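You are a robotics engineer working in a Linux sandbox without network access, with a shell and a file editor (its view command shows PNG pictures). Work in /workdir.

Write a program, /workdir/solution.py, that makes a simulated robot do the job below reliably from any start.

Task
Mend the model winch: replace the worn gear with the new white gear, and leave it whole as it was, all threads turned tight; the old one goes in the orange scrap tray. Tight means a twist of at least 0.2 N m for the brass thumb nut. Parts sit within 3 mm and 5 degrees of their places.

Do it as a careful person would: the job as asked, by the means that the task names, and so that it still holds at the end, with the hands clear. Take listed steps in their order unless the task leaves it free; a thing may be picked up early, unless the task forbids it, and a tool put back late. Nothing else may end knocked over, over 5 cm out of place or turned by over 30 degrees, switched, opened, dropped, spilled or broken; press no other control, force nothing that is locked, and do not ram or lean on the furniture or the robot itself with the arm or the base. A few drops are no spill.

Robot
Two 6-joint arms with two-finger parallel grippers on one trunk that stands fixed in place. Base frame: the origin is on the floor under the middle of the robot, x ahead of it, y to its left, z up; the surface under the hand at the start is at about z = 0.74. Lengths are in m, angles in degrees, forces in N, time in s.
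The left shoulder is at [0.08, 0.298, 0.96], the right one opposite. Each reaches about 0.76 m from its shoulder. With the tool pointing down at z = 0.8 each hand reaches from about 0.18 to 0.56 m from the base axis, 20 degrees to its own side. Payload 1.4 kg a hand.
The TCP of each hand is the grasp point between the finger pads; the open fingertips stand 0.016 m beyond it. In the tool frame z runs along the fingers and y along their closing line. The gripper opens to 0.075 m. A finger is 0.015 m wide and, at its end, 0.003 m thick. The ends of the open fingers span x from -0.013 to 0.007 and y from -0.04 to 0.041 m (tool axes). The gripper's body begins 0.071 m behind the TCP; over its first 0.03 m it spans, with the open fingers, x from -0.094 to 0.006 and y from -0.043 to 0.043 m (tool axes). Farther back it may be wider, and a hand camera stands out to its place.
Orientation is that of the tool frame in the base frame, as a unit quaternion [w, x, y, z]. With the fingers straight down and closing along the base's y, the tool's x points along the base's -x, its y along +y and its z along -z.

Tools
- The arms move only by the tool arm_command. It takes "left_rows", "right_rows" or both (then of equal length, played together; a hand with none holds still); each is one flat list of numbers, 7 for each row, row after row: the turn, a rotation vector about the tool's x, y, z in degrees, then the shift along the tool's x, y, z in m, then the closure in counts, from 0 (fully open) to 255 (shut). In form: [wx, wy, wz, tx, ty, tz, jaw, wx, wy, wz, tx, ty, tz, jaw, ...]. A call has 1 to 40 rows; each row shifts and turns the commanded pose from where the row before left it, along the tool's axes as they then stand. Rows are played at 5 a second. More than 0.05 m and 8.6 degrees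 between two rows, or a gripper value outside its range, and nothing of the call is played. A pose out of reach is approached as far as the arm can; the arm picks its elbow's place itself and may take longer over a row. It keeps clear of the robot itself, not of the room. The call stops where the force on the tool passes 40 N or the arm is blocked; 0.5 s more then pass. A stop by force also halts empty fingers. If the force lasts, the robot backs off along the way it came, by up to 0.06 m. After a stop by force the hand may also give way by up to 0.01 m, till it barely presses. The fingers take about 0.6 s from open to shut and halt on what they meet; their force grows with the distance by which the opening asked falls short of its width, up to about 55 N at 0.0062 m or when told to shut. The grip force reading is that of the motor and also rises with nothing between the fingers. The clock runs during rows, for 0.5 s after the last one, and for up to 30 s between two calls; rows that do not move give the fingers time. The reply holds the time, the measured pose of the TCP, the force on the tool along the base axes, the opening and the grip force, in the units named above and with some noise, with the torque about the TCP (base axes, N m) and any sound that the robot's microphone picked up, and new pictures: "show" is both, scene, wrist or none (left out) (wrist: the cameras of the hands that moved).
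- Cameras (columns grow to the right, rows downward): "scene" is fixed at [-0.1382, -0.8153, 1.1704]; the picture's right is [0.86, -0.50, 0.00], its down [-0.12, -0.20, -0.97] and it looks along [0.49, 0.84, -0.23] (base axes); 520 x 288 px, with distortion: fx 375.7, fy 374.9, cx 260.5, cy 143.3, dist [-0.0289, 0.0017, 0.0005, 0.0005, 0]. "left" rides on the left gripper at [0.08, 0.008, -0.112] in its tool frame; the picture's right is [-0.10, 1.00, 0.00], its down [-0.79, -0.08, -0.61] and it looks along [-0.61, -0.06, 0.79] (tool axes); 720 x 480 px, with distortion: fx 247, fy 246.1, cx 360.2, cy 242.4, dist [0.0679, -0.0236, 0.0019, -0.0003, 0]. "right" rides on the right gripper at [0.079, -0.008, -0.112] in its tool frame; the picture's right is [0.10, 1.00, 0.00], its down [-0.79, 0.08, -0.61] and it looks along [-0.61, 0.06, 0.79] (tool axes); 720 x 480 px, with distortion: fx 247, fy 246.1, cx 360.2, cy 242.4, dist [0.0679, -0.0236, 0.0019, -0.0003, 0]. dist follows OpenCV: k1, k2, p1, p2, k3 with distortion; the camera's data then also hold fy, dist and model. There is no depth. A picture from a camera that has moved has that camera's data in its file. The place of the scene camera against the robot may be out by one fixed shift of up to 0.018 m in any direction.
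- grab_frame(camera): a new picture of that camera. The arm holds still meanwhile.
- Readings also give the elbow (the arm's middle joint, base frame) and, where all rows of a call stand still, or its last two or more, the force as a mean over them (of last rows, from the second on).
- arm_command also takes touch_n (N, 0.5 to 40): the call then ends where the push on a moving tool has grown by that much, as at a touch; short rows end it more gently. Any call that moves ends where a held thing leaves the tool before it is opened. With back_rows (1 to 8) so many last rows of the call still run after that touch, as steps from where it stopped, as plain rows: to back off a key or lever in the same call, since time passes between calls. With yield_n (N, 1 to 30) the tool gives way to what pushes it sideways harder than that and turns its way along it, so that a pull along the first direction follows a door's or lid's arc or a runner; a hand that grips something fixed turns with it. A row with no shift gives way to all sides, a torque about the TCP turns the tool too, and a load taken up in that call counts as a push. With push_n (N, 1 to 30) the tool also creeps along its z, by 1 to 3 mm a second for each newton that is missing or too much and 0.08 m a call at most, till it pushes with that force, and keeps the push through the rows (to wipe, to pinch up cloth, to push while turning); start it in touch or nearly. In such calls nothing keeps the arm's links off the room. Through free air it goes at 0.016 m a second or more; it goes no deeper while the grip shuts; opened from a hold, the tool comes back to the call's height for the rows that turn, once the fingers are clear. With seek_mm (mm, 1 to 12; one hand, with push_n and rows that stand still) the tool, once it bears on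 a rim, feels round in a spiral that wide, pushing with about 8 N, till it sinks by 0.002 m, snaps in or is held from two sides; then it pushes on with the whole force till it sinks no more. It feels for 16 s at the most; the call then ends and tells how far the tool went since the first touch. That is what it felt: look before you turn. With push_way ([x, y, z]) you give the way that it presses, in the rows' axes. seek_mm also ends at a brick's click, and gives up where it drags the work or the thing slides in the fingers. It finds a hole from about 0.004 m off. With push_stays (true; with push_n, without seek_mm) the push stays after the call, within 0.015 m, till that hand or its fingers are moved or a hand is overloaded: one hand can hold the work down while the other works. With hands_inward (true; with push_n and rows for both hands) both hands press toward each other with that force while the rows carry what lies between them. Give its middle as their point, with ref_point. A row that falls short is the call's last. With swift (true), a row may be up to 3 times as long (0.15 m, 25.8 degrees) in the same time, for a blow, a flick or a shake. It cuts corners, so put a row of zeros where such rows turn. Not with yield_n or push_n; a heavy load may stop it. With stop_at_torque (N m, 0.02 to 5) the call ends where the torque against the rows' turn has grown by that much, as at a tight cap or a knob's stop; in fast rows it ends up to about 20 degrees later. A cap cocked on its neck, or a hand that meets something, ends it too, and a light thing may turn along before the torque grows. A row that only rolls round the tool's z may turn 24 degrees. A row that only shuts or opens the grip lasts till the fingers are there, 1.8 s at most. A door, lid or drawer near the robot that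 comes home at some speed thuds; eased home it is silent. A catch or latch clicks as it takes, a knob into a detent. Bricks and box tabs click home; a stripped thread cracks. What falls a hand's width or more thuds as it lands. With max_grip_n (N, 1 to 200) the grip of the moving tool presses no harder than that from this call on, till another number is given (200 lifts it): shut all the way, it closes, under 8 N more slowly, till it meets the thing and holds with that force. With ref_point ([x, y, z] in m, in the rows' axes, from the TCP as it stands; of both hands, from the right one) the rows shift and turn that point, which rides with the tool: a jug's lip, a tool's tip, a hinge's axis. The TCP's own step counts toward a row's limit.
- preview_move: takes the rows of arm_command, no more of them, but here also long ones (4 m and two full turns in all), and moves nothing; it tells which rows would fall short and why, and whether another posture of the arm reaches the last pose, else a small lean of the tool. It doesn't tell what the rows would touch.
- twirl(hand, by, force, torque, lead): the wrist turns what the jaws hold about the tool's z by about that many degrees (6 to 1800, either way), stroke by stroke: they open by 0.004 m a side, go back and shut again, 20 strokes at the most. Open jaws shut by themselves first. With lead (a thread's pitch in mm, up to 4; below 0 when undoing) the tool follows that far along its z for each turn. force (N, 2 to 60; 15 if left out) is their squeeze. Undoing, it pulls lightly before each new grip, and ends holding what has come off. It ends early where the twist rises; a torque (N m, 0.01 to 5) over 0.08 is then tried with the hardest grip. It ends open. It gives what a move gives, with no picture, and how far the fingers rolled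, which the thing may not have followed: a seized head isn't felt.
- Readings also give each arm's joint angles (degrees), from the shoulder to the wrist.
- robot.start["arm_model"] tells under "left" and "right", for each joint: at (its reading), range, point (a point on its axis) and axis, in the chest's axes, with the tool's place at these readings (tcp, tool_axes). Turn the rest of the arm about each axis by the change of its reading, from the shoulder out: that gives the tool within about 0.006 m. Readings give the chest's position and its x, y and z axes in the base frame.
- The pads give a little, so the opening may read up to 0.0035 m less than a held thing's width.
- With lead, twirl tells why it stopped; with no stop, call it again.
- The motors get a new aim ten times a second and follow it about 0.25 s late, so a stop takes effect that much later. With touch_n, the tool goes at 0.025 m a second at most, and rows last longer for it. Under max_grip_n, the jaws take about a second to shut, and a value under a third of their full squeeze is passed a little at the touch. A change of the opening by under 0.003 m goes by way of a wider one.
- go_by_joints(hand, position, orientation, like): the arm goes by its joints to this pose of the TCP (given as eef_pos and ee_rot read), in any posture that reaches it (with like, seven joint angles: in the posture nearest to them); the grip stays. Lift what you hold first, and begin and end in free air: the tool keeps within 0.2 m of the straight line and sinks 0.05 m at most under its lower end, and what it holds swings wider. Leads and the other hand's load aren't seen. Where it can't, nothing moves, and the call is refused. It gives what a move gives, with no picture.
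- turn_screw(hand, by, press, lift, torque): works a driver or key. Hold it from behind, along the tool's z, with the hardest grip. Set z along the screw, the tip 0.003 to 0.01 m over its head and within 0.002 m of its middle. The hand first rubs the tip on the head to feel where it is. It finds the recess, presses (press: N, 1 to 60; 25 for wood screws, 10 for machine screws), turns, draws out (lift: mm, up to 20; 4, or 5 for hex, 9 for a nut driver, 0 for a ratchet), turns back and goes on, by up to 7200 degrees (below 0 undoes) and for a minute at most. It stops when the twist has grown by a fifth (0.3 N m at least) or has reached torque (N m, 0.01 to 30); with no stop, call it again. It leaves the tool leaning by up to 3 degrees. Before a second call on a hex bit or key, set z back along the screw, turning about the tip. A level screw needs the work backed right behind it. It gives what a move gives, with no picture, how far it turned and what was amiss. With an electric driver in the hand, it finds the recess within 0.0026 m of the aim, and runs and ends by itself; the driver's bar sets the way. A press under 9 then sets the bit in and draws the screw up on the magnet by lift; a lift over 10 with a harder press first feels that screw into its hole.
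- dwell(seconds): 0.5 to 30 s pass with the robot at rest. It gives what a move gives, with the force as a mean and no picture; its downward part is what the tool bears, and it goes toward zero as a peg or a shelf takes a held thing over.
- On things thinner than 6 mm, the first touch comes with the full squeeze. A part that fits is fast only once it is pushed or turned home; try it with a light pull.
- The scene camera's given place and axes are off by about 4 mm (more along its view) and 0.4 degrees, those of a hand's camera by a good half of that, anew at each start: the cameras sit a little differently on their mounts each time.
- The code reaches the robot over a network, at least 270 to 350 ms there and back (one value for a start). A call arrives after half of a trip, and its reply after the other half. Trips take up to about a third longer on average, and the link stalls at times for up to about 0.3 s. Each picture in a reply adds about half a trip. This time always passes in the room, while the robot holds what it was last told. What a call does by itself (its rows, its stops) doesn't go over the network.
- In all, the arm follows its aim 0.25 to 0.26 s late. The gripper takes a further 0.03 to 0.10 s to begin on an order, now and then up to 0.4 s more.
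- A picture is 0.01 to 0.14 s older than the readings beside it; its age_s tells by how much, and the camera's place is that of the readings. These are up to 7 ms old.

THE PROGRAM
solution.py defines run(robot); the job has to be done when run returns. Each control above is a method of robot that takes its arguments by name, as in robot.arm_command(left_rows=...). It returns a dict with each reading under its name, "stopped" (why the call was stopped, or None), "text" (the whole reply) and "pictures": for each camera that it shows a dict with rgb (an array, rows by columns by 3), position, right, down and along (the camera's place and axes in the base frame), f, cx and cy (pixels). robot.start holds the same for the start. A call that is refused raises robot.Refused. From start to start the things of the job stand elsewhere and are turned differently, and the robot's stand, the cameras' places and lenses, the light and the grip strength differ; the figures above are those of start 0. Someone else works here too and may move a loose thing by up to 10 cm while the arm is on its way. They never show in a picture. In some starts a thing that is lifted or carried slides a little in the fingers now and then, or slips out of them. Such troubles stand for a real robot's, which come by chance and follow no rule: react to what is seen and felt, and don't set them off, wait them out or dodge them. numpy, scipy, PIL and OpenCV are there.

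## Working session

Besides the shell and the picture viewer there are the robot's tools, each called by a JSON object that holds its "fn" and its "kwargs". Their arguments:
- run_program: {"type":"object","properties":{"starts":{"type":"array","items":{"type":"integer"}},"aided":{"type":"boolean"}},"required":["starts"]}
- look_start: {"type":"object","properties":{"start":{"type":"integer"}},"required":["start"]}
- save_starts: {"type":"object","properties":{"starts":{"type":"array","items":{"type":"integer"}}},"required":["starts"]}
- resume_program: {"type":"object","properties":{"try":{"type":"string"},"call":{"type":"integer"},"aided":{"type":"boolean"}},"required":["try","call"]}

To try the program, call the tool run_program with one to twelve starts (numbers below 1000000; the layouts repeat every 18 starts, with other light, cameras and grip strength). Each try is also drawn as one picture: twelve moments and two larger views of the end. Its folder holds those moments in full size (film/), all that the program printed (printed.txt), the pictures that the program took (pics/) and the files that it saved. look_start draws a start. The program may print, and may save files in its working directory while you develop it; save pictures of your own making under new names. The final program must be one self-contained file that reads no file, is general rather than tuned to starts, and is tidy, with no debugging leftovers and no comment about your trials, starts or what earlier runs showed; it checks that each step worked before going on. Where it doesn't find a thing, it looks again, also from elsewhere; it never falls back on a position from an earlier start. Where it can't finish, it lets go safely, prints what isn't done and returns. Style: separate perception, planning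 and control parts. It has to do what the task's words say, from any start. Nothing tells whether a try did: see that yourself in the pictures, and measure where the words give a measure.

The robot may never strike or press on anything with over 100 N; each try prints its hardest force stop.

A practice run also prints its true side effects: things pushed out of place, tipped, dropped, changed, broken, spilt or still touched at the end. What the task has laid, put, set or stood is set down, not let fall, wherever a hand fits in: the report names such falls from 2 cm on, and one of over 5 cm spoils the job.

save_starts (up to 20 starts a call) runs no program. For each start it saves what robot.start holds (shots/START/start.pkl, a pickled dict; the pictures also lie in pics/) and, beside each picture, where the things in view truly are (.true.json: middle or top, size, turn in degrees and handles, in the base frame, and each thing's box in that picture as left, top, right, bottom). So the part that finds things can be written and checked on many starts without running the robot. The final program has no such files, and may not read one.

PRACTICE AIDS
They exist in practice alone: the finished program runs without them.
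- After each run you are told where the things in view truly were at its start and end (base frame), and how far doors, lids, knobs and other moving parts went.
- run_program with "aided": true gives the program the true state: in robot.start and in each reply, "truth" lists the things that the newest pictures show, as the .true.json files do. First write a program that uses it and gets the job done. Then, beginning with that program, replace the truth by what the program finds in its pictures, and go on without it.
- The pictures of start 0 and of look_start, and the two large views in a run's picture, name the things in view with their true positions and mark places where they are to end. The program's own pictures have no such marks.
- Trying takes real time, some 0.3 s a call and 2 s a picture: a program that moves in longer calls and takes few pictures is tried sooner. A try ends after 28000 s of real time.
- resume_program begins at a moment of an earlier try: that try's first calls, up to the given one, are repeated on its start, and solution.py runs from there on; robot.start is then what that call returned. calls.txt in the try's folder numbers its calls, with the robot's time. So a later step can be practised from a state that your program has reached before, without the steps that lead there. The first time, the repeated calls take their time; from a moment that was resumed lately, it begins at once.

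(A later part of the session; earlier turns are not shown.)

```bash
cd /workdir && ls && cat mk.sh && wc -l src/*.py && cat src/a_head.py src/b_picture.py
```

```text
an1.py
an2.py
an3.py
an4.py
an5.py
an6.py
an7.py
an8.py
ba0.py
ba1.py
crop.py
fing.py
g0.pkl
g1.pkl
init.pkl
lib0.py
mk.sh
mont.py
o1.txt
ov.py
pics
pics.py
plot.py
poses002.pkl
poses004_start11.pkl
poses004_start8.pkl
runs
shots
solution.py
src
start0
t_col.py
t_init.py
t_parts.py
tr1.py
v
vis0.py
vis1.py
#!/bin/bash
cd /workdir/src; cat [a-g]_*.py ${1:+dev_log.py $@} > ../solution.py
  111 src/a_head.py
  319 src/b_picture.py
  100 src/c_winch.py
  259 src/c_xparts.py
  230 src/d_plan.py
   45 src/dev_log.py
  136 src/e_arm.py
   21 src/x1.py
   40 src/x2.py
   16 src/x3.py
 1277 total
"""Replace the worn gear of the model winch with the new white gear.

All places are given in the board frame: its origin lies on the repair board in the
middle of the winch's cradle, y runs along the bearing bar toward the motor, z is up.
Every hand picture is matched to a model of the winch and its board, which tells
where the fingers truly are; the motor readings only bridge the way between pictures.
"""
import cv2
import numpy as np
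from scipy.spatial.transform import Rotation

MM = 0.001
HANDS = ("left", "right")

# ======================================================================================
# Poses
# ======================================================================================

X, Y, Z = np.eye(3)
POINTING_DOWN = np.diag([-1.0, 1.0, -1.0])


def unit(v):
    return v / (np.linalg.norm(v, axis=-1, keepdims=True) + 1e-12)


def turn(axis, degrees):
    return Rotation.from_rotvec(np.radians(degrees) * np.asarray(axis, float)).as_matrix()


def turn_of(matrix):
    """The rotation vector of a rotation matrix, in degrees."""
    return np.degrees(Rotation.from_matrix(matrix).as_rotvec())


def pose(position=(0, 0, 0), rotation=None):
    result = np.eye(4)
    result[:3, 3] = position
    if rotation is not None:
        result[:3, :3] = rotation
    return result


def inverse(p):
    return pose(-p[:3, :3].T @ p[:3, 3], p[:3, :3].T)


def apply(p, points):
    return np.asarray(points, float) @ p[:3, :3].T + p[:3, 3]


def shifted(p, shift):
    return pose(p[:3, 3] + shift, p[:3, :3])


def raised(p, height):
    return shifted(p, height * Z)


def upright(p):
    return pose(p[:3, 3], turn(Z, yaw_of(p)))


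def turned_about(p, point, axis, degrees):
    rotation = turn(axis, degrees)
    return pose(point + rotation @ (p[:3, 3] - point), rotation @ p[:3, :3])


def yaw_of(p):
    return np.degrees(np.arctan2(p[1, 0] - p[0, 1], p[0, 0] + p[1, 1]))


def tilt_of(p):
    return np.degrees(np.arccos(np.clip(p[2, 2], -1, 1)))


def wrapped(degrees, period=360):
    return (degrees + period / 2) % period - period / 2


def read_pose(reply, hand):
    w, x, y, z = reply[hand + "_ee_rot"]
    return pose(reply[hand + "_eef_pos"], Rotation.from_quat([x, y, z, w]).as_matrix())


def offset_between(a, b):
    """Turn (degrees) and shift that take pose a to pose b."""
    return np.r_[turn_of(b[:3, :3] @ a[:3, :3].T), b[:3, 3] - a[:3, 3]]


def offset_by(p, offset):
    return pose(p[:3, 3] + offset[3:], turn(offset[:3], 1) @ p[:3, :3])


def pose_distance(a, b):
    """Distance between poses (or stacks of them), where a degree counts as a millimetre."""
    cosine = ((a[..., :3, :3] * b[..., :3, :3]).sum((-1, -2)) - 1) / 2
    return np.linalg.norm(a[..., :3, 3] - b[..., :3, 3], axis=-1) + np.degrees(np.arccos(np.clip(cosine, -1, 1))) * MM


def steps_between(a, b, step, swing):
    """Poses on the straight way from a to b, without a, no more than step and swing apart."""
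    offset = offset_between(a, b)
    count = int(max(1, np.ceil(np.linalg.norm(offset[3:]) / step), np.ceil(np.linalg.norm(offset[:3]) / swing)))
    return [offset_by(a, offset * k / count) for k in range(1, count + 1)]


def grid(*spans):
    return np.stack(np.meshgrid(*spans, indexing="ij"), -1).reshape(-1, len(spans))


# ======================================================================================
# Perception: pictures and edge fitting
# ======================================================================================

# Contrasts: weights on log(r, g, b) whose sum is higher on the inner side of an edge,
# and the range of that sum that counts.
GREEN, NOT_GREEN = (-1, 1, 0, -0.2, 0.45), (1, -1, 0, -0.6, 0.1)
WOOD, PAPER = (1, 0, -1, -0.12, 0.42), (-1, 0, 1, -0.5, 0.1)
BLUE, BROWN, STEEL = (0, -1, 1, -0.4, 0.8), (0.2, -1, 0.2, -9, 9), (0, -1, 1, -0.4, 0.1)
DARK, BRIGHT = (-1 / 3, -1 / 3, -1 / 3, -9, 9), (1 / 3, 1 / 3, 1 / 3, -9, 9)
WHITE, NOT_WHITE = (0, 0, 1, -9, 9), (0, 0, -1, -9, 9)
RED, NOT_RED, LIT_RED = (1, -1, 0, 0.1, 0.9), (-1, 1, 0, -0.9, -0.1), (1, -0.6, 0, -9, 9)
BRASS, ORANGE = (0.3, 0.7, -1, 0.25, 0.9), (1, 0, -1, 0.4, 1.2)

# Hues as log(r / g) and log(g / b).
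HUES = {"wood": (0.13, 0.28), "pale": (-0.03, -0.02), "green": (-0.46, 0.33), "blue": (-0.34, -0.74),
        "orange": (0.59, 0.66), "brass": (0.21, 0.8), "red": (0.85, 0.12)}


class Picture:
    """A picture of a hand camera, with its lens and the readings that came with it."""

    def __init__(self, reply, hand):
        shot = reply["pictures"][hand]
        self.rgb = np.asarray(shot["rgb"], np.float32)
        gripper_grey = np.median(self.rgb[-100:-10, 300:420].reshape(-1, 3), 0) + 1
        self.rgb = self.rgb * (gripper_grey.mean() / gripper_grey)
        self.logs = np.log(self.rgb + 12)
        self.size = np.array(self.rgb.shape[1::-1])
        self.focal = np.array([shot["f"], shot.get("fy", shot["f"])], float)
        self.centre = np.array([shot["cx"], shot["cy"]], float)
        self.dist = np.array(shot.get("dist", np.zeros(5)), float)
        axes = Rotation.from_matrix(np.array([shot["right"], shot["down"], shot["along"]]).T)
        self.read_camera = pose(shot["position"], axes.as_matrix())
        self.read_tool = read_pose(reply, hand)
        self.gap = reply[hand + "_finger_gap"]
        self.covered = np.zeros(self.rgb.shape[:2], bool)
        self.camera = None

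    def project(self, points):
        """Pixels of points that are given in the camera's frame."""
        depth = np.maximum(points[..., 2], 1e-3)
        x, y = points[..., 0] / depth, points[..., 1] / depth
        r2 = np.minimum(x * x + y * y, 3.2)
        k1, k2, p1, p2, k3 = self.dist
        gain = 1 + r2 * (k1 + r2 * (k2 + r2 * k3))
        bent = np.stack([x * gain + 2 * p1 * x * y + p2 * (r2 + 2 * x * x),
                         y * gain + p1 * (r2 + 2 * y * y) + 2 * p2 * x * y], -1)
        return np.clip(bent * self.focal + self.centre, -5000, 5000)

    def pixels(self, points):
        """Pixels of points that are given in the board frame."""
        return self.project(apply(inverse(self.camera), points))

    def shows(self, pixels, border=4):
        """Which pixels lie in the picture and clear of the gripper."""
        inside = np.all((pixels >= border) & (pixels < self.size - border), -1)
        at = np.clip(np.round(pixels).astype(int), 0, self.size - 1)
        return inside & ~self.covered[at[..., 1], at[..., 0]]

    def colours(self, pixels):
        at = np.clip(pixels, 0, self.size - 1.001)
        low = at.astype(int)
        u, v = low[..., 0], low[..., 1]
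        a, b = (at - low)[..., :1], (at - low)[..., 1:]
        return ((1 - b) * ((1 - a) * self.rgb[v, u] + a * self.rgb[v, u + 1])
                + b * ((1 - a) * self.rgb[v + 1, u] + a * self.rgb[v + 1, u + 1]))

    def rise(self, pixels, normals, contrast):
        """How much each contrast is higher just inside these pixels than just outside."""
        levels = []
        for side in (-1.2, 1.2):
            at = np.clip(np.round(pixels + side * normals).astype(int), 0, self.size - 1)
            level = (self.logs[at[..., 1], at[..., 0]] * contrast[:, :3]).sum(-1)
            levels.append(np.clip(level, contrast[:, 3], contrast[:, 4]))
        return levels[0] - levels[1]

    def find_edges(self, pixels, normals, contrast, reach):
        """Offset along each normal, and strength, of the best edge within reach pixels."""
        half = 4
        steps = np.arange(-reach - 3, reach + 3.01, 0.5)
        colours = self.colours(pixels[:, None] + steps[:, None] * normals[:, None])
        profile = np.clip((np.log(colours + 12) * contrast[:, None, :3]).sum(-1), contrast[:, 3:4], contrast[:, 4:])
        middle = np.arange(half + 2, len(steps) - half - 2)
        response = sum(profile[:, middle - k] - profile[:, middle + k] for k in range(1, half + 1))
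        best = np.argmax(response * (1 - 0.3 * (steps[middle] / reach) ** 2), 1)
        row, at = np.arange(len(pixels)), middle[best]
        inner = (colours[row, at - half] + colours[row, at - half - 1]) / 2
        outer = (colours[row, at + half] + colours[row, at + half + 1]) / 2
        window = colours[row[:, None], at[:, None] + np.arange(-half, half + 1)] - outer[:, None]
        span = inner - outer
        share = np.clip((window * span[:, None]).sum(-1) / ((span ** 2).sum(-1)[:, None] + 1e-6), 0, 1)
        offset = steps[at - half] + 0.5 * (share.sum(1) - (share[:, 0] + share[:, -1]) / 2)
        return offset, response[row, best] / half


class Edges:
    """Sample points on the outlines of a model, each with its direction and contrast."""

    FIELDS = ("point", "along", "outward", "contrast", "least", "rounding", "weight", "fine")

    def __init__(self, **fields):
        self.__dict__.update(fields)

    @classmethod
    def make(cls, point, along, outward, contrast, least, rounding=0.0, weight=1.0, fine=False):
        n = len(point)
        return cls(point=point, along=np.broadcast_to(along, (n, 3)),
                   outward=np.broadcast_to(outward, (n, 3)), contrast=np.broadcast_to(contrast, (n, 5)),
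                   least=np.full(n, least), rounding=np.full(n, rounding),
                   weight=np.full(n, weight), fine=np.full(n, fine))

    @classmethod
    def line(cls, start, end, outward, contrast, least, step, **more):
        start, end = np.asarray(start, float), np.asarray(end, float)
        count = max(2, int(np.linalg.norm(end - start) / step) + 1)
        return cls.make(np.linspace(start, end, count), unit(end - start), outward, contrast, least, **more)

    @classmethod
    def ring(cls, centre, radius, contrast, least, count, **more):
        angle = np.linspace(0, 2 * np.pi, count, endpoint=False)
        outward = np.stack([np.cos(angle), np.sin(angle), 0 * angle], 1)
        return cls.make(centre + radius * outward, np.cross(Z, outward), outward, contrast, least, **more)

    @classmethod
    def teeth(cls, height, radius, count, contrast, least):
        flanks = []
        for side in (-1, 1):
            angle = (np.arange(count) + side * 0.24) * 2 * np.pi / count
            radial = np.stack([np.cos(angle), np.sin(angle), 0 * angle], 1)
            across = side * np.cross(Z, radial)
            flanks.append(cls.make(radius * radial + height * Z, unit(radial - 0.3 * across), across, contrast, least))
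        return cls.join(flanks)

    @classmethod
    def join(cls, parts):
        return cls(**{f: np.concatenate([getattr(p, f) for p in parts]) for f in cls.FIELDS})

    def only(self, chosen):
        return Edges(**{f: getattr(self, f)[chosen] for f in self.FIELDS})

    def moved(self, by):
        moved = self.only(slice(None))
        moved.point = apply(by, self.point)
        moved.along, moved.outward = self.along @ by[:3, :3].T, self.outward @ by[:3, :3].T
        return moved

    def seen(self, picture, in_camera):
        """Outline points in the model, their pixels, and outward normals in the picture."""
        side = unit(np.cross(self.along, self.point - inverse(in_camera)[:3, 3]))
        side *= np.sign((side * self.outward).sum(1))[:, None]
        points = self.point + self.rounding[:, None] * side
        pixels = picture.project(apply(in_camera, points))
        tangent = unit(picture.project(apply(in_camera, points + 1e-4 * self.along)) - pixels)
        normals = np.stack([-tangent[:, 1], tangent[:, 0]], 1)
        beside = picture.project(apply(in_camera, points + 1e-4 * side)) - pixels
        return points, pixels, normals * np.sign((normals * beside).sum(1))[:, None]


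class Solid:
    """An upright prism with rounded corners that hides what lies behind it."""

    def __init__(self, centre, half, radius, bottom, top, frame=None):
        self.half, self.radius = np.broadcast_to(half, 2), radius
        self.bottom, self.top = bottom, top
        self.frame = (np.eye(4) if frame is None else frame) @ pose((*centre, 0))

    def moved(self, by):
        return Solid((0, 0), self.half, self.radius, self.bottom, self.top, by @ self.frame)

    def corners(self, margin=0.0):
        angle = np.arange(0.5, 12) * np.pi / 6
        ways = np.stack([np.cos(angle), np.sin(angle)], 1)
        rim = np.sign(ways) * self.half + ways * (self.radius + margin)
        return apply(self.frame, [(*xy, z) for xy in rim for z in (self.bottom, self.top)])

    def distance(self, points):
        points = apply(inverse(self.frame), points)
        aside = np.linalg.norm(np.maximum(np.abs(points[:, :2]) - self.half, 0), axis=1) - self.radius
        return np.maximum(aside, np.maximum(points[:, 2] - self.top, self.bottom - points[:, 2]))

    def hides(self, points, eye, margin=1.2 * MM):
        into = inverse(self.frame)
        points = apply(into, points)
        ray = apply(into, eye) - points
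        rise = np.maximum(ray[:, 2], 1e-6)
        enter = np.clip((self.bottom - margin - points[:, 2]) / rise, 0, 1)
        leave = np.clip((self.top + margin - points[:, 2]) / rise, 0, 1)
        shares = enter[:, None] + (leave - enter)[:, None] * np.linspace(0, 1, 11)
        beyond = np.abs(points[:, None, :2] + shares[..., None] * ray[:, None, :2]) - self.half
        crossed = (np.linalg.norm(np.maximum(beyond, 0), axis=-1) < self.radius + margin).any(1)
        return crossed & (leave > enter) & (points[:, 2] < self.top - 0.2 * MM)


def in_sight(points, eye, solids):
    clear = np.ones(len(points), bool)
    for solid in solids:
        clear &= ~solid.hides(points, eye)
    return clear


def upright_outline(eye, centre, half, bottom, top, contrast, least, step, inset, rounding=0.0, **more):
    """The four sides (+x, -x, +y, -y) of a box's silhouette as seen from the eye."""
    sides = []
    for outward, along, depth, length in ((X, Y, *half), (-X, Y, *half), (Y, X, *half[::-1]), (-Y, X, *half[::-1])):
        middle = np.array([*centre, 0.0])
        facing = (eye - middle) @ outward > depth
        middle += outward * (depth - rounding) + Z * (bottom + rounding if facing else top - rounding)
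        sides.append(Edges.line(middle - along * (length - inset), middle + along * (length - inset),
                                outward + Z * (-0.5 if facing else 0.5), contrast, least, step,
                                rounding=rounding, **more))
    return sides


class Fit:
    """A model's pose in the camera's frame, and how well the picture bears it out."""

    def __init__(self, in_camera, expected, matched, spread):
        self.in_camera, self.expected, self.matched, self.spread = in_camera, expected, matched, spread
        self.share = matched / max(expected, 1)


def nudged(p, step):
    return p @ pose(step[3:], Rotation.from_rotvec(step[:3]).as_matrix())


def search_edges(picture, model, guesses, shifts):
    """Of all guesses (poses in the camera's frame) with all shifts, the one that suits the picture best."""
    best, best_score = guesses[0], -np.inf
    for guess in guesses:
        edges = model(inverse(guess)[:3, 3])
        points, _, normals = edges.seen(picture, guess)
        pixels = picture.project(apply(guess, points + shifts[:, None]))
        rise = np.clip(picture.rise(pixels, normals, edges.contrast) / edges.least, -1, 2.5)
        scores = (rise * edges.weight * picture.shows(pixels)).sum(1)
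        if scores.max() > best_score:
            best, best_score = guess @ pose(shifts[scores.argmax()]), scores.max()
    return best


def fit_edges(picture, model, guess, doubt, reaches):
    """Move a model from the guess until its edges lie on those of the picture.

    model(eye) gives the edges that can be seen from a place in the model's frame;
    doubt is how far the guess may be out: three turns in degrees, three shifts in m.
    """
    doubt = np.r_[np.radians(doubt[:3]), doubt[3:]]
    step, fit = np.zeros(6), Fit(guess, 0, 0, doubt)
    for reach in reaches:
        current = nudged(guess, step)
        edges = model(inverse(current)[:3, 3])
        edges = edges.only(~edges.fine | (reach <= 3))
        points, pixels, normals = edges.seen(picture, current)
        shown = picture.shows(pixels)
        edges, points, pixels, normals = edges.only(shown), points[shown], pixels[shown], normals[shown]
        if len(points) < 6:
            return Fit(current, 0, 0, doubt)
        offset, strength = picture.find_edges(pixels, normals, edges.contrast, reach)
        found = pixels + offset[:, None] * normals
        weight = edges.weight * (strength > edges.least) * picture.shows(found)

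        def misses(at):
            return ((picture.project(apply(nudged(guess, at), points)) - found) * normals).sum(1)

        slopes = np.stack([misses(step + 1e-6 * e) - misses(step) for e in np.eye(6)], 1) / 1e-6
        base, start = misses(step), step
        for scale in np.geomspace(reach / 2, max(0.4, reach / 6), 5):
            miss = base + slopes @ (step - start)
            trust = weight / (1 + (miss / scale) ** 2) / max(0.7, reach / 4) ** 2
            normal = slopes.T @ (slopes * trust[:, None]) + np.diag(1 / doubt ** 2)
            step = step - np.linalg.solve(normal, slopes.T @ (trust * miss) + step / doubt ** 2)
        matched = int(((np.abs(misses(step)) < 0.9) & (weight > 0)).sum())
        fit = Fit(nudged(guess, step), len(points), matched, np.sqrt(np.diag(np.linalg.inv(normal))))
    return fit


# ======================================================================================
# Perception: the gripper in its own picture
# ======================================================================================

TIP = 16 * MM
FINGER_LINES = (((7, 2.55, 13), (7, 6.28, -8), (0, 1, 0), 2.3),
                ((7, 8.64, -16), (7, 20.78, -45), (0, 1, 0), 3.4),
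                ((-10.42, 0, 10), (-25.9, 0, -12), (-1, -0.3, 0.5), 3.7),
                ((2, 0.06, 16), (-4, 0.06, 16), (0, -1, 0.5), 1.9),
                ((5.94, 0.6, 16), (5.94, 1.6, 16), (0.5, 0, 1), 0.3))
FINGER_HULL = np.array([(7, 0, 16), (7, 3, 16), (-7, 0, 16), (7, 8, -12), (7, 25, -50),
                        (7, 25, -65), (-45, 0, -40)]) * MM


def finger_edges(gap):
    return Edges.join([Edges.line((np.array(a) * MM + Y * gap / 2) * (1, side, 1),
                                  (np.array(b) * MM + Y * gap / 2) * (1, side, 1),
                                  np.array(outward, float) * (1, side, 1), DARK, 0.3, step * MM)
                       for a, b, outward, step in FINGER_LINES for side in (-1, 1)])


def find_mount(picture):
    """The camera's true pose on the tool, from the outline of the open fingers."""
    tool_in_camera = inverse(picture.read_camera) @ picture.read_tool
    edges = finger_edges(picture.gap)
    span = np.arange(-9, 9.1) * MM
    guess = search_edges(picture, lambda eye: edges, [tool_in_camera], grid(span, span, span))
    fit = fit_edges(picture, lambda eye: edges, guess, [0.01] * 3 + [3 * MM] * 3, (3, 2, 2))
    return inverse(fit.in_camera), fit.share


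def cover_gripper(picture, mount):
    """Mark the pixels that show the gripper itself."""
    mask = np.zeros(picture.covered.shape, np.uint8)
    into = inverse(mount)
    for side in (-1, 1):
        corners = picture.project(apply(into, (FINGER_HULL + Y * picture.gap / 2) * (1, side, 1)))
        cv2.fillConvexPoly(mask, cv2.convexHull(np.round(corners).astype(np.int32)), 1)
    rack = picture.project(apply(into, np.array([(7, -45, -60), (7, 45, -60)]) * MM))
    mask[int(rack[:, 1].min()):] = 1
    picture.covered = cv2.dilate(mask, np.ones((7, 7), np.uint8)) > 0
```

```bash
cd /workdir && cat src/c_winch.py src/c_xparts.py
```

```text
# ======================================================================================
# Perception: the winch and its board
# ======================================================================================

BOARD_HEIGHT = 0.753
BOARD_CENTRE, BOARD_HALF = np.array([-40, 0]) * MM, np.array([140, 280]) * MM
HOUSING_HALF, HOUSING_TOP = np.array([35.1, 75]) * MM, 22.1 * MM
RAIL_X, RAIL_Y, RAIL_HALF, RAIL_TOP = -115.2 * MM, 45.2 * MM, np.array([22.4, 4.5]) * MM, 7 * MM
STUD_Y, STUD_TOP, AXLE_Y, AXLE_TOP = 62 * MM, 86 * MM, 16.5 * MM, 72 * MM
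GEAR_SEAT, BAR_SEAT, NUT_SEAT = 24 * MM, 66 * MM, 74 * MM
THREAD_PITCH, THREAD_LENGTH = 1 * MM, 6 * MM

HOUSING_SOLID = Solid((0, 0), HOUSING_HALF - 2 * MM, 2 * MM, 0, HOUSING_TOP - 0.5 * MM)
FRAME_SOLIDS = ([Solid((0, 45 * MM), 0, 9.5 * MM, HOUSING_TOP, 34 * MM)]
                + [Solid((0, s * STUD_Y), 0, 6.5 * MM, HOUSING_TOP, BAR_SEAT) for s in (-1, 1)]
                + [Solid((0, s * STUD_Y), 0, 3 * MM, BAR_SEAT, STUD_TOP) for s in (-1, 1)]
                + [Solid((0, s * AXLE_Y), 0, 3 * MM, HOUSING_TOP, AXLE_TOP) for s in (-1, 1)])
CRADLE_SOLID = Solid((0, 0), HOUSING_HALF + 13 * MM, 0, 0, 6 * MM)
RAIL_SOLIDS = [Solid((RAIL_X, s * RAIL_Y), RAIL_HALF, 0, 0, RAIL_TOP) for s in (-1, 1)]


def housing_edges(eye):
    rim = upright_outline(eye, (0, 0), HOUSING_HALF, 0, HOUSING_TOP, GREEN, 0.25, 3 * MM, 6 * MM, 2 * MM)
    screws = [Edges.ring(np.array([a * 28.05, b * 68.25, 22.8]) * MM, 2.5 * MM, NOT_GREEN, 0.15, 10, fine=True)
              for a in (-1, 1) for b in (-1, 1)]
    motor = [Edges.line(np.array([*start, 23.2]) * MM, np.array([*end, 23.2]) * MM, outward, BLUE, 0.25, 2.5 * MM)
             for start, end, outward in (((-29.1, 37), (-29.1, 53), -X), ((-27, 35), (-8, 35), -Y),
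                                         ((-27, 55.1), (-8, 55.1), Y))]
    return Edges.join([side for side in rim if side.point[0, 2] > 10 * MM] + screws + motor)


def board_edges(eye):
    sides = upright_outline(eye, BOARD_CENTRE, BOARD_HALF, -12 * MM, 0, WOOD, 0.22, 10 * MM, 10 * MM)
    label = upright_outline(eye, (-170.6 * MM, 0), (6.5 * MM, 55.3 * MM), 0, 0, PAPER, 0.15, 6 * MM, 2 * MM, fine=True)
    sides += [label[0], label[2], label[3]]
    for side in (-1, 1):
        sides += upright_outline(eye, (RAIL_X, side * RAIL_Y), RAIL_HALF, 0, 5.3 * MM, BROWN, 0.08,
                                 4 * MM, 2 * MM, weight=0.4, fine=True)
        sides += upright_outline(eye, (-41.9 * MM, side * 53.3 * MM), (6 * MM, 14.65 * MM), 0, 4.4 * MM, BROWN, 0.08,
                                 4 * MM, 3 * MM, weight=0.4, fine=True)[1:]
    edges = Edges.join(sides)
    return edges.only(in_sight(edges.point, eye, [HOUSING_SOLID]))


def locate_camera(picture, guess, housing, solids, reaches):
    """The camera's pose in the board frame, refined from a guess, and the fit that gave it."""
    about = pose(guess[:3, 3] + 0.13 * guess[:3, 2])

    def model(eye):
        eye = apply(about, eye)
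        edges = Edges.join([housing_edges(eye).moved(housing), board_edges(eye)])
        return edges.only(in_sight(edges.point, eye, solids)).moved(inverse(about))

    doubt = [0.15 * reaches[0]] * 3 + [0.6 * reaches[0] * MM] * 3
    fit = fit_edges(picture, model, inverse(guess) @ about, doubt, reaches)
    return about @ inverse(fit.in_camera), fit


def locate_housing(picture, housing, solids):
    """The housing's pose on the board: it has a little play in its cradle."""
    def model(eye):
        edges = housing_edges(eye)
        return edges.only(in_sight(edges.point, eye, solids))

    fit = fit_edges(picture, model, inverse(picture.camera) @ housing,
                    [1e-3, 1e-3, 0.5, 0.7 * MM, 0.7 * MM, 1e-3 * MM], (3, 2))
    found = upright(picture.camera @ fit.in_camera)
    return found if fit.matched > 40 and fit.share > 0.6 and pose_distance(found, np.eye(4)) < 5 * MM else housing


def plan_view(picture, camera, height, xs, ys):
    """The picture's colours on a level plane, and where that plane is seen."""
    points = np.stack([*np.meshgrid(xs, ys, indexing="ij"), np.full((len(xs), len(ys)), height)], -1)
    pixels = picture.project(apply(inverse(camera), points))
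    return picture.colours(pixels), picture.shows(pixels)


def board_guesses(picture, camera):
    """Likely poses of the board frame in the base frame: a green housing on a wooden board."""
    cell = 6 * MM
    xs, ys = np.arange(-0.25, 1.2, cell), np.arange(-0.95, 0.95, cell)
    colours, seen = plan_view(picture, camera, BOARD_HEIGHT, xs, ys)
    logs = np.log(colours + 12)
    wood = seen * np.where(logs[..., 0] - logs[..., 2] > 0.2, 1.0, -1.0)
    green = seen * (logs[..., 1] - np.maximum(logs[..., 0], logs[..., 2]) > 0.2)
    span = np.arange(-58, 59) * cell
    grid = np.stack(np.meshgrid(span, span, indexing="ij"), -1)
    guesses = []
    for yaw in range(0, 360, 6):
        local = grid @ turn(Z, yaw)[:2, :2]
        beyond = (np.abs(local - BOARD_CENTRE) - BOARD_HALF).max(-1)
        housing = (np.abs(local) < HOUSING_HALF + 10 * MM).all(-1)
        board = ((beyond < 0) & ~housing) * 1.0 - ((beyond > 0) & (beyond < 40 * MM))
        score = (cv2.matchTemplate(wood.astype(np.float32), board.astype(np.float32), cv2.TM_CCORR)
                 + 8 * cv2.matchTemplate(green.astype(np.float32), housing.astype(np.float32), cv2.TM_CCORR))
        i, j = np.unravel_index(score.argmax(), score.shape)
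        guesses.append((score[i, j], pose((xs[i + 58], ys[j + 58], BOARD_HEIGHT), turn(Z, yaw))))
    return [p for _, p in sorted(guesses, key=lambda g: -g[0])[:5]]


# ======================================================================================
# Perception: the loose parts
# ======================================================================================

BORE = 3.25 * MM


class Part:
    """A loose thing. Its frame has its origin in the middle of its foot; place is that frame, if known."""

    half, radius, height = np.zeros(2), 0.0, 0.0
    hue = None
    turns = (0,)      # turns to try when its edges are sought
    round = True
    width = 0.0       # between the pads
    tip_height = 0.0  # of the fingertips over its foot
    pin_top = 0.0     # height of the pins that it goes onto
    pins = (0.0,)     # where these enter it, along its y
    least_share = 0.5

    def __init__(self, name, home=None):
        self.name, self.home, self.place = name, home, home
        self.mounted = home is not None

    def solids(self):
        return [Solid((0, 0), self.half, self.radius, 0, self.height)]

    def likeness(self, hues, light):
        return hues == list(HUES).index(self.hue)

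    def outline(self):
        """Height, half size and corner radius of the face that stands out most from above."""
        return 0.7 * self.height, self.half, self.radius


class Nut(Part):
    radius, height, hue = 13 * MM, 14 * MM, "brass"
    width, tip_height, pin_top = 26 * MM, 3.5 * MM, STUD_TOP
    least_share = 0.3

    def edges(self, eye):
        top, foot = (Edges.ring(Z * z, 12.8 * MM, BRASS, 0.15, 48) for z in (self.height, 0))
        near = (top.outward * (eye - top.point)).sum(1) > 0
        either = [Edges.ring(Z * self.height, 12.8 * MM, c, 0.12, 48, weight=0.5, fine=True).only(near)
                  for c in (DARK, BRIGHT)]
        return Edges.join([top.only(~near), foot.only(near)] + either)


class Gear(Part):
    radius, height, hue = 22.5 * MM, 24 * MM, "pale"
    turns = np.arange(6) * 360 / 28 / 6
    width, tip_height, pin_top = 17.4 * MM, 13 * MM, AXLE_TOP
    contrast = WHITE

    def solids(self):
        return [Solid((0, 0), 0, self.radius, 0, 10 * MM), Solid((0, 0), 0, 10 * MM, 10 * MM, self.height)]

    def outline(self):
        return 8 * MM, self.half, self.radius

    def edges(self, eye):
        teeth = Edges.teeth(10 * MM, 20.9 * MM, 28, self.contrast, 0.12)
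        bore = Edges.ring(Z * self.height, BORE, DARK, 0.15, 14, weight=2.0)
        return Edges.join([teeth.only(in_sight(teeth.point, eye, self.solids()[1:])), bore])


class WornGear(Gear):
    hue, contrast, least_share = "wood", (1, 0, 0, -9, 9), 0.35

    def likeness(self, hues, light):
        return super().likeness(hues, light) & (light < 0.62)


class Drum(Part):
    radius, height, hue = 25.5 * MM, 41 * MM, "red"
    turns = np.arange(6) * 360 / 32 / 6
    width, tip_height, pin_top = 47 * MM, 11 * MM, AXLE_TOP

    def solids(self):
        return [Solid((0, 0), 0, 12 * MM, 0, 12 * MM), Solid((0, 0), 0, self.radius, 12 * MM, 22 * MM),
                Solid((0, 0), 0, 13 * MM, 22 * MM, 38 * MM), Solid((0, 0), 0, 17 * MM, 38 * MM, self.height)]

    def outline(self):
        return 24 * MM, self.half, self.radius

    def edges(self, eye):
        teeth = Edges.teeth(21.5 * MM, 23.9 * MM, 32, LIT_RED, 0.08)
        flange = Edges.ring(Z * self.height, 17 * MM, RED, 0.2, 48)
        behind = eye + (flange.point - eye) * (eye[2] - 21 * MM) / (eye[2] - self.height)
        clear = np.hypot(*behind[:, :2].T) > self.radius + 1 * MM
        bore = Edges.ring(Z * self.height, BORE, NOT_RED, 0.15, 14, weight=2.0)
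        return Edges.join([teeth.only(in_sight(teeth.point, eye, self.solids()[2:])), flange.only(clear), bore])


class Bar(Part):
    half, height, hue = np.array([14, 74]) * MM, 8 * MM, "pale"
    turns, round = np.arange(-6, 6.1), False
    width, tip_height, pin_top, pins = 28 * MM, 0.5 * MM, STUD_TOP, (-STUD_Y, STUD_Y)

    def edges(self, eye):
        sides = upright_outline(eye, (0, 0), self.half, 0, self.height, STEEL, 0.1, 4 * MM, 2 * MM)
        holes = [Edges.ring(np.array([0, y, self.height]), BORE, NOT_WHITE, 0.15, 12, weight=1.5)
                 for y in (-STUD_Y, -AXLE_Y, AXLE_Y, STUD_Y)]
        return Edges.join([side for side in sides if side.point[0, 2] > 0] + holes)


class Tray(Part):
    half, radius, height, hue = np.array([48, 38]) * MM, 2 * MM, 20 * MM, "orange"
    turns, round = np.arange(-8, 8.1, 2), False
    floor, least_share = 4 * MM, 0.4

    def solids(self):
        return ([Solid((s * 47.5 * MM, 0), (2.5 * MM, 40 * MM), 0, 0, self.height) for s in (-1, 1)]
                + [Solid((0, s * 37.5 * MM), (50 * MM, 2.5 * MM), 0, 0, self.height) for s in (-1, 1)])

    def edges(self, eye):
        return Edges.join(upright_outline(eye, (0, 0), self.half + self.radius, 0, self.height,
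                                          ORANGE, 0.2, 5 * MM, 6 * MM))


CELL = 3 * MM


def spot(picture, part, solids):
    """Rough places on or beside the board where the picture shows something like the part, best first."""
    height, half, radius = part.outline()
    xs, ys = (np.arange(c - h - 0.13, c + h + 0.13, CELL) for c, h in zip(BOARD_CENTRE, BOARD_HALF))
    points = grid(xs, ys, [height]).reshape(len(xs), len(ys), 3)
    pixels = picture.pixels(points)
    hidden = np.zeros(picture.covered.shape, np.uint8)
    for solid in solids:
        cv2.fillConvexPoly(hidden, cv2.convexHull(np.round(picture.pixels(solid.corners(1 * MM))).astype(np.int32)), 1)
    at = np.clip(np.round(pixels).astype(int), 0, picture.size - 1)
    seen = picture.shows(pixels) & (hidden[at[..., 1], at[..., 0]] == 0)
    seen &= unit(picture.camera[:3, 3] - points)[..., 2] > 0.4
    logs = np.log(picture.colours(pixels) + 12)
    hues = np.linalg.norm(-np.diff(logs)[..., None, :] - np.array(list(HUES.values())), axis=-1).argmin(-1)
    wood = seen & (hues == 0)
    if wood.sum() < 50:
        return []
    like = (part.likeness(hues, np.exp(logs.mean(-1) - np.median(logs.mean(-1)[wood]))) & seen).astype(np.float32)
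    span = CELL * np.arange(-(n := int((np.hypot(*half) + radius) / CELL) + 5), n + 1)
    around = grid(span, span).reshape(len(span), len(span), 2)
    scores, yaws = [], [0] if part.round else np.arange(0, 180, 6)
    for yaw in yaws:
        beyond = np.abs(around @ turn(Z, yaw)[:2, :2]) - half
        beyond = np.linalg.norm(np.maximum(beyond, 0), axis=-1) + np.minimum(beyond.max(-1), 0) - radius
        score = 0
        for sign, region in ((1, beyond < 0), (-1, (beyond > 3 * MM) & (beyond < 12 * MM))):
            kernel = (region / region.sum()).astype(np.float32)
            share, alike = (cv2.filter2D(m, -1, kernel, borderType=cv2.BORDER_CONSTANT) for m in (seen.astype(np.float32), like))
            score = score + sign * alike / np.maximum(share, 0.7 if sign > 0 else 0.3)
        scores.append(score)
    best, found = np.max(scores, 0), []
    while best.max() > 0.45 and len(found) < 3:
        i, j = np.unravel_index(best.argmax(), best.shape)
        found.append((best[i, j], pose((xs[i], ys[j], 0), turn(Z, yaws[np.argmax(np.array(scores)[:, i, j])]))))
        best[np.hypot(points[..., 0] - xs[i], points[..., 1] - ys[j]) < radius + half.max() + 10 * MM] = 0
    return found


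def match_part(picture, part, guesses, shifts, doubt, solids):
    """The part's pose, from the best of the guesses and shifts (in its own axes); None if none suits."""
    solids = [solid.moved(inverse(guesses[0])) for solid in solids]
    starts = [inverse(picture.camera) @ guess for guess in guesses]

    def model(eye):
        edges = part.edges(eye)
        return edges.only(in_sight(edges.point, eye, solids))

    fit = fit_edges(picture, model, search_edges(picture, model, starts, shifts), doubt, (2, 2, 2))
    picture.part_fit = fit
    return picture.camera @ fit.in_camera if fit.share > part.least_share and fit.matched >= 15 else None


def measure_standing(picture, part, guess, solids, span=7 * MM):
    """The exact place of a part that stands upright within span of the guess, or None."""
    steps = np.arange(-span, span + 1e-6, 0.75 * MM)
    guesses = [upright(guess) @ pose(rotation=turn(Z, yaw)) for yaw in part.turns]
    return match_part(picture, part, guesses, grid(steps, steps, [0]), [0.3, 0.3, 2, 2 * MM, 2 * MM, 0.4 * MM], solids)


def measure_on_pin(picture, part, guess, solids, span=7 * MM):
    """The place of a part that sits on its pins within span above or below the guess, or None."""
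    guesses = [guess @ pose(rotation=turn(Z, yaw)) for yaw in (part.turns if part.round else [0])]
    shifts = grid([0], [0], np.arange(-span, span + 1e-6, 0.75 * MM))
    return match_part(picture, part, guesses, shifts, [0.3, 0.3, 2, 0.2 * MM, 0.2 * MM, 2 * MM], solids)


def measure_held(picture, part, guess, tool):
    """The pose of a part in the fingers, where it may have slid or swung about the pads; or None."""
    found = match_part(picture, part, [guess], np.zeros((1, 3)), [0.5, 0.5, 1, 0.7 * MM, 0.7 * MM, 0.5 * MM], [])
    if found is not None and picture.part_fit.share > 1.45 * part.least_share:
        return found
    pinch = apply(tool, Z * 10 * MM)
    guesses = [turned_about(guess, pinch, tool[:3, 1], swing) @ pose(rotation=turn(Z, yaw))
               for swing in np.arange(-18, 18.1, 3) for yaw in (part.turns if part.round else [0])]
    steps = np.arange(-8, 8.1) * MM
    shifts = grid(steps, [0], steps) @ tool[:3, :3].T @ guess[:3, :3]
    return match_part(picture, part, guesses, shifts, [2, 2, 2, 1.5 * MM, 1.5 * MM, 1.5 * MM], [])


class Scene:
    """What is known about the things on the board."""

    def __init__(self):
        self.housing = np.eye(4)
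        self.nuts = [Nut(f"{end} thumb nut", pose((0, side * STUD_Y, NUT_SEAT)))
                     for end, side in (("first", 1), ("second", -1))]
        self.bar = Bar("bearing bar", pose((0, 0, BAR_SEAT)))
        self.drum = Drum("drum", pose((0, -AXLE_Y, GEAR_SEAT)))
        self.worn = WornGear("worn gear", pose((0, AXLE_Y, GEAR_SEAT)))
        self.white, self.tray = Gear("white gear"), Tray("scrap tray")
        self.white.home = self.worn.home
        self.parts = [*self.nuts, self.bar, self.drum, self.worn, self.white, self.tray]

    def seat(self, part):
        return self.housing @ part.home

    def standing(self, without=None):
        """The solids of the winch's frame and of all parts whose place is known."""
        return FRAME_SOLIDS + [solid.moved(part.place) for part in self.parts
                               if part.place is not None and part is not without for solid in part.solids()]

    def obstacles(self, without=None):
        return [HOUSING_SOLID, CRADLE_SOLID, *RAIL_SOLIDS, *self.standing(without)]

    def locate(self, picture, guess, ladders=((5, 3, 2, 2), (14, 9, 5, 3, 2, 2), (28, 20, 14, 9, 5, 3, 2, 2))):
        """Set the picture's camera from what it shows of winch and board. Tells whether that worked."""
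        solids = self.standing()
        for reaches in ladders:
            camera, fit = locate_camera(picture, guess, self.housing, solids, reaches)
            picture.fit = fit
            if fit.share > 0.6 and fit.matched > 40:
                picture.camera = camera
                self.housing = locate_housing(picture, self.housing, solids)
                return True
        picture.camera = guess
        return False

    def discover(self, picture, camera_in_base):
        """As locate, but with no more to go by than the camera's rough pose in the base frame."""
        found = [locate_camera(picture, inverse(board) @ camera_in_base, self.housing, self.standing(),
                               (30, 24, 16, 10, 6, 3, 2, 2)) for board in board_guesses(picture, camera_in_base)]
        camera, fit = max(found, key=lambda f: f[1].matched)
        return fit.matched > 70 and self.locate(picture, camera, [(3, 2, 2)])

    def sight(self, picture, part):
        """Find a loose part in a picture. Gives whether it was found, and places that want a closer look."""
        solids = [HOUSING_SOLID] + self.standing(without=part)
        rough = spot(picture, part, solids)
        for guess in ([] if part.place is None else [part.place]) + [place for _, place in rough]:
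            found = measure_standing(picture, part, guess, solids)
            if found is not None:
                part.place = upright(found)
                return True, []
        return False, [place for _, place in rough]
```

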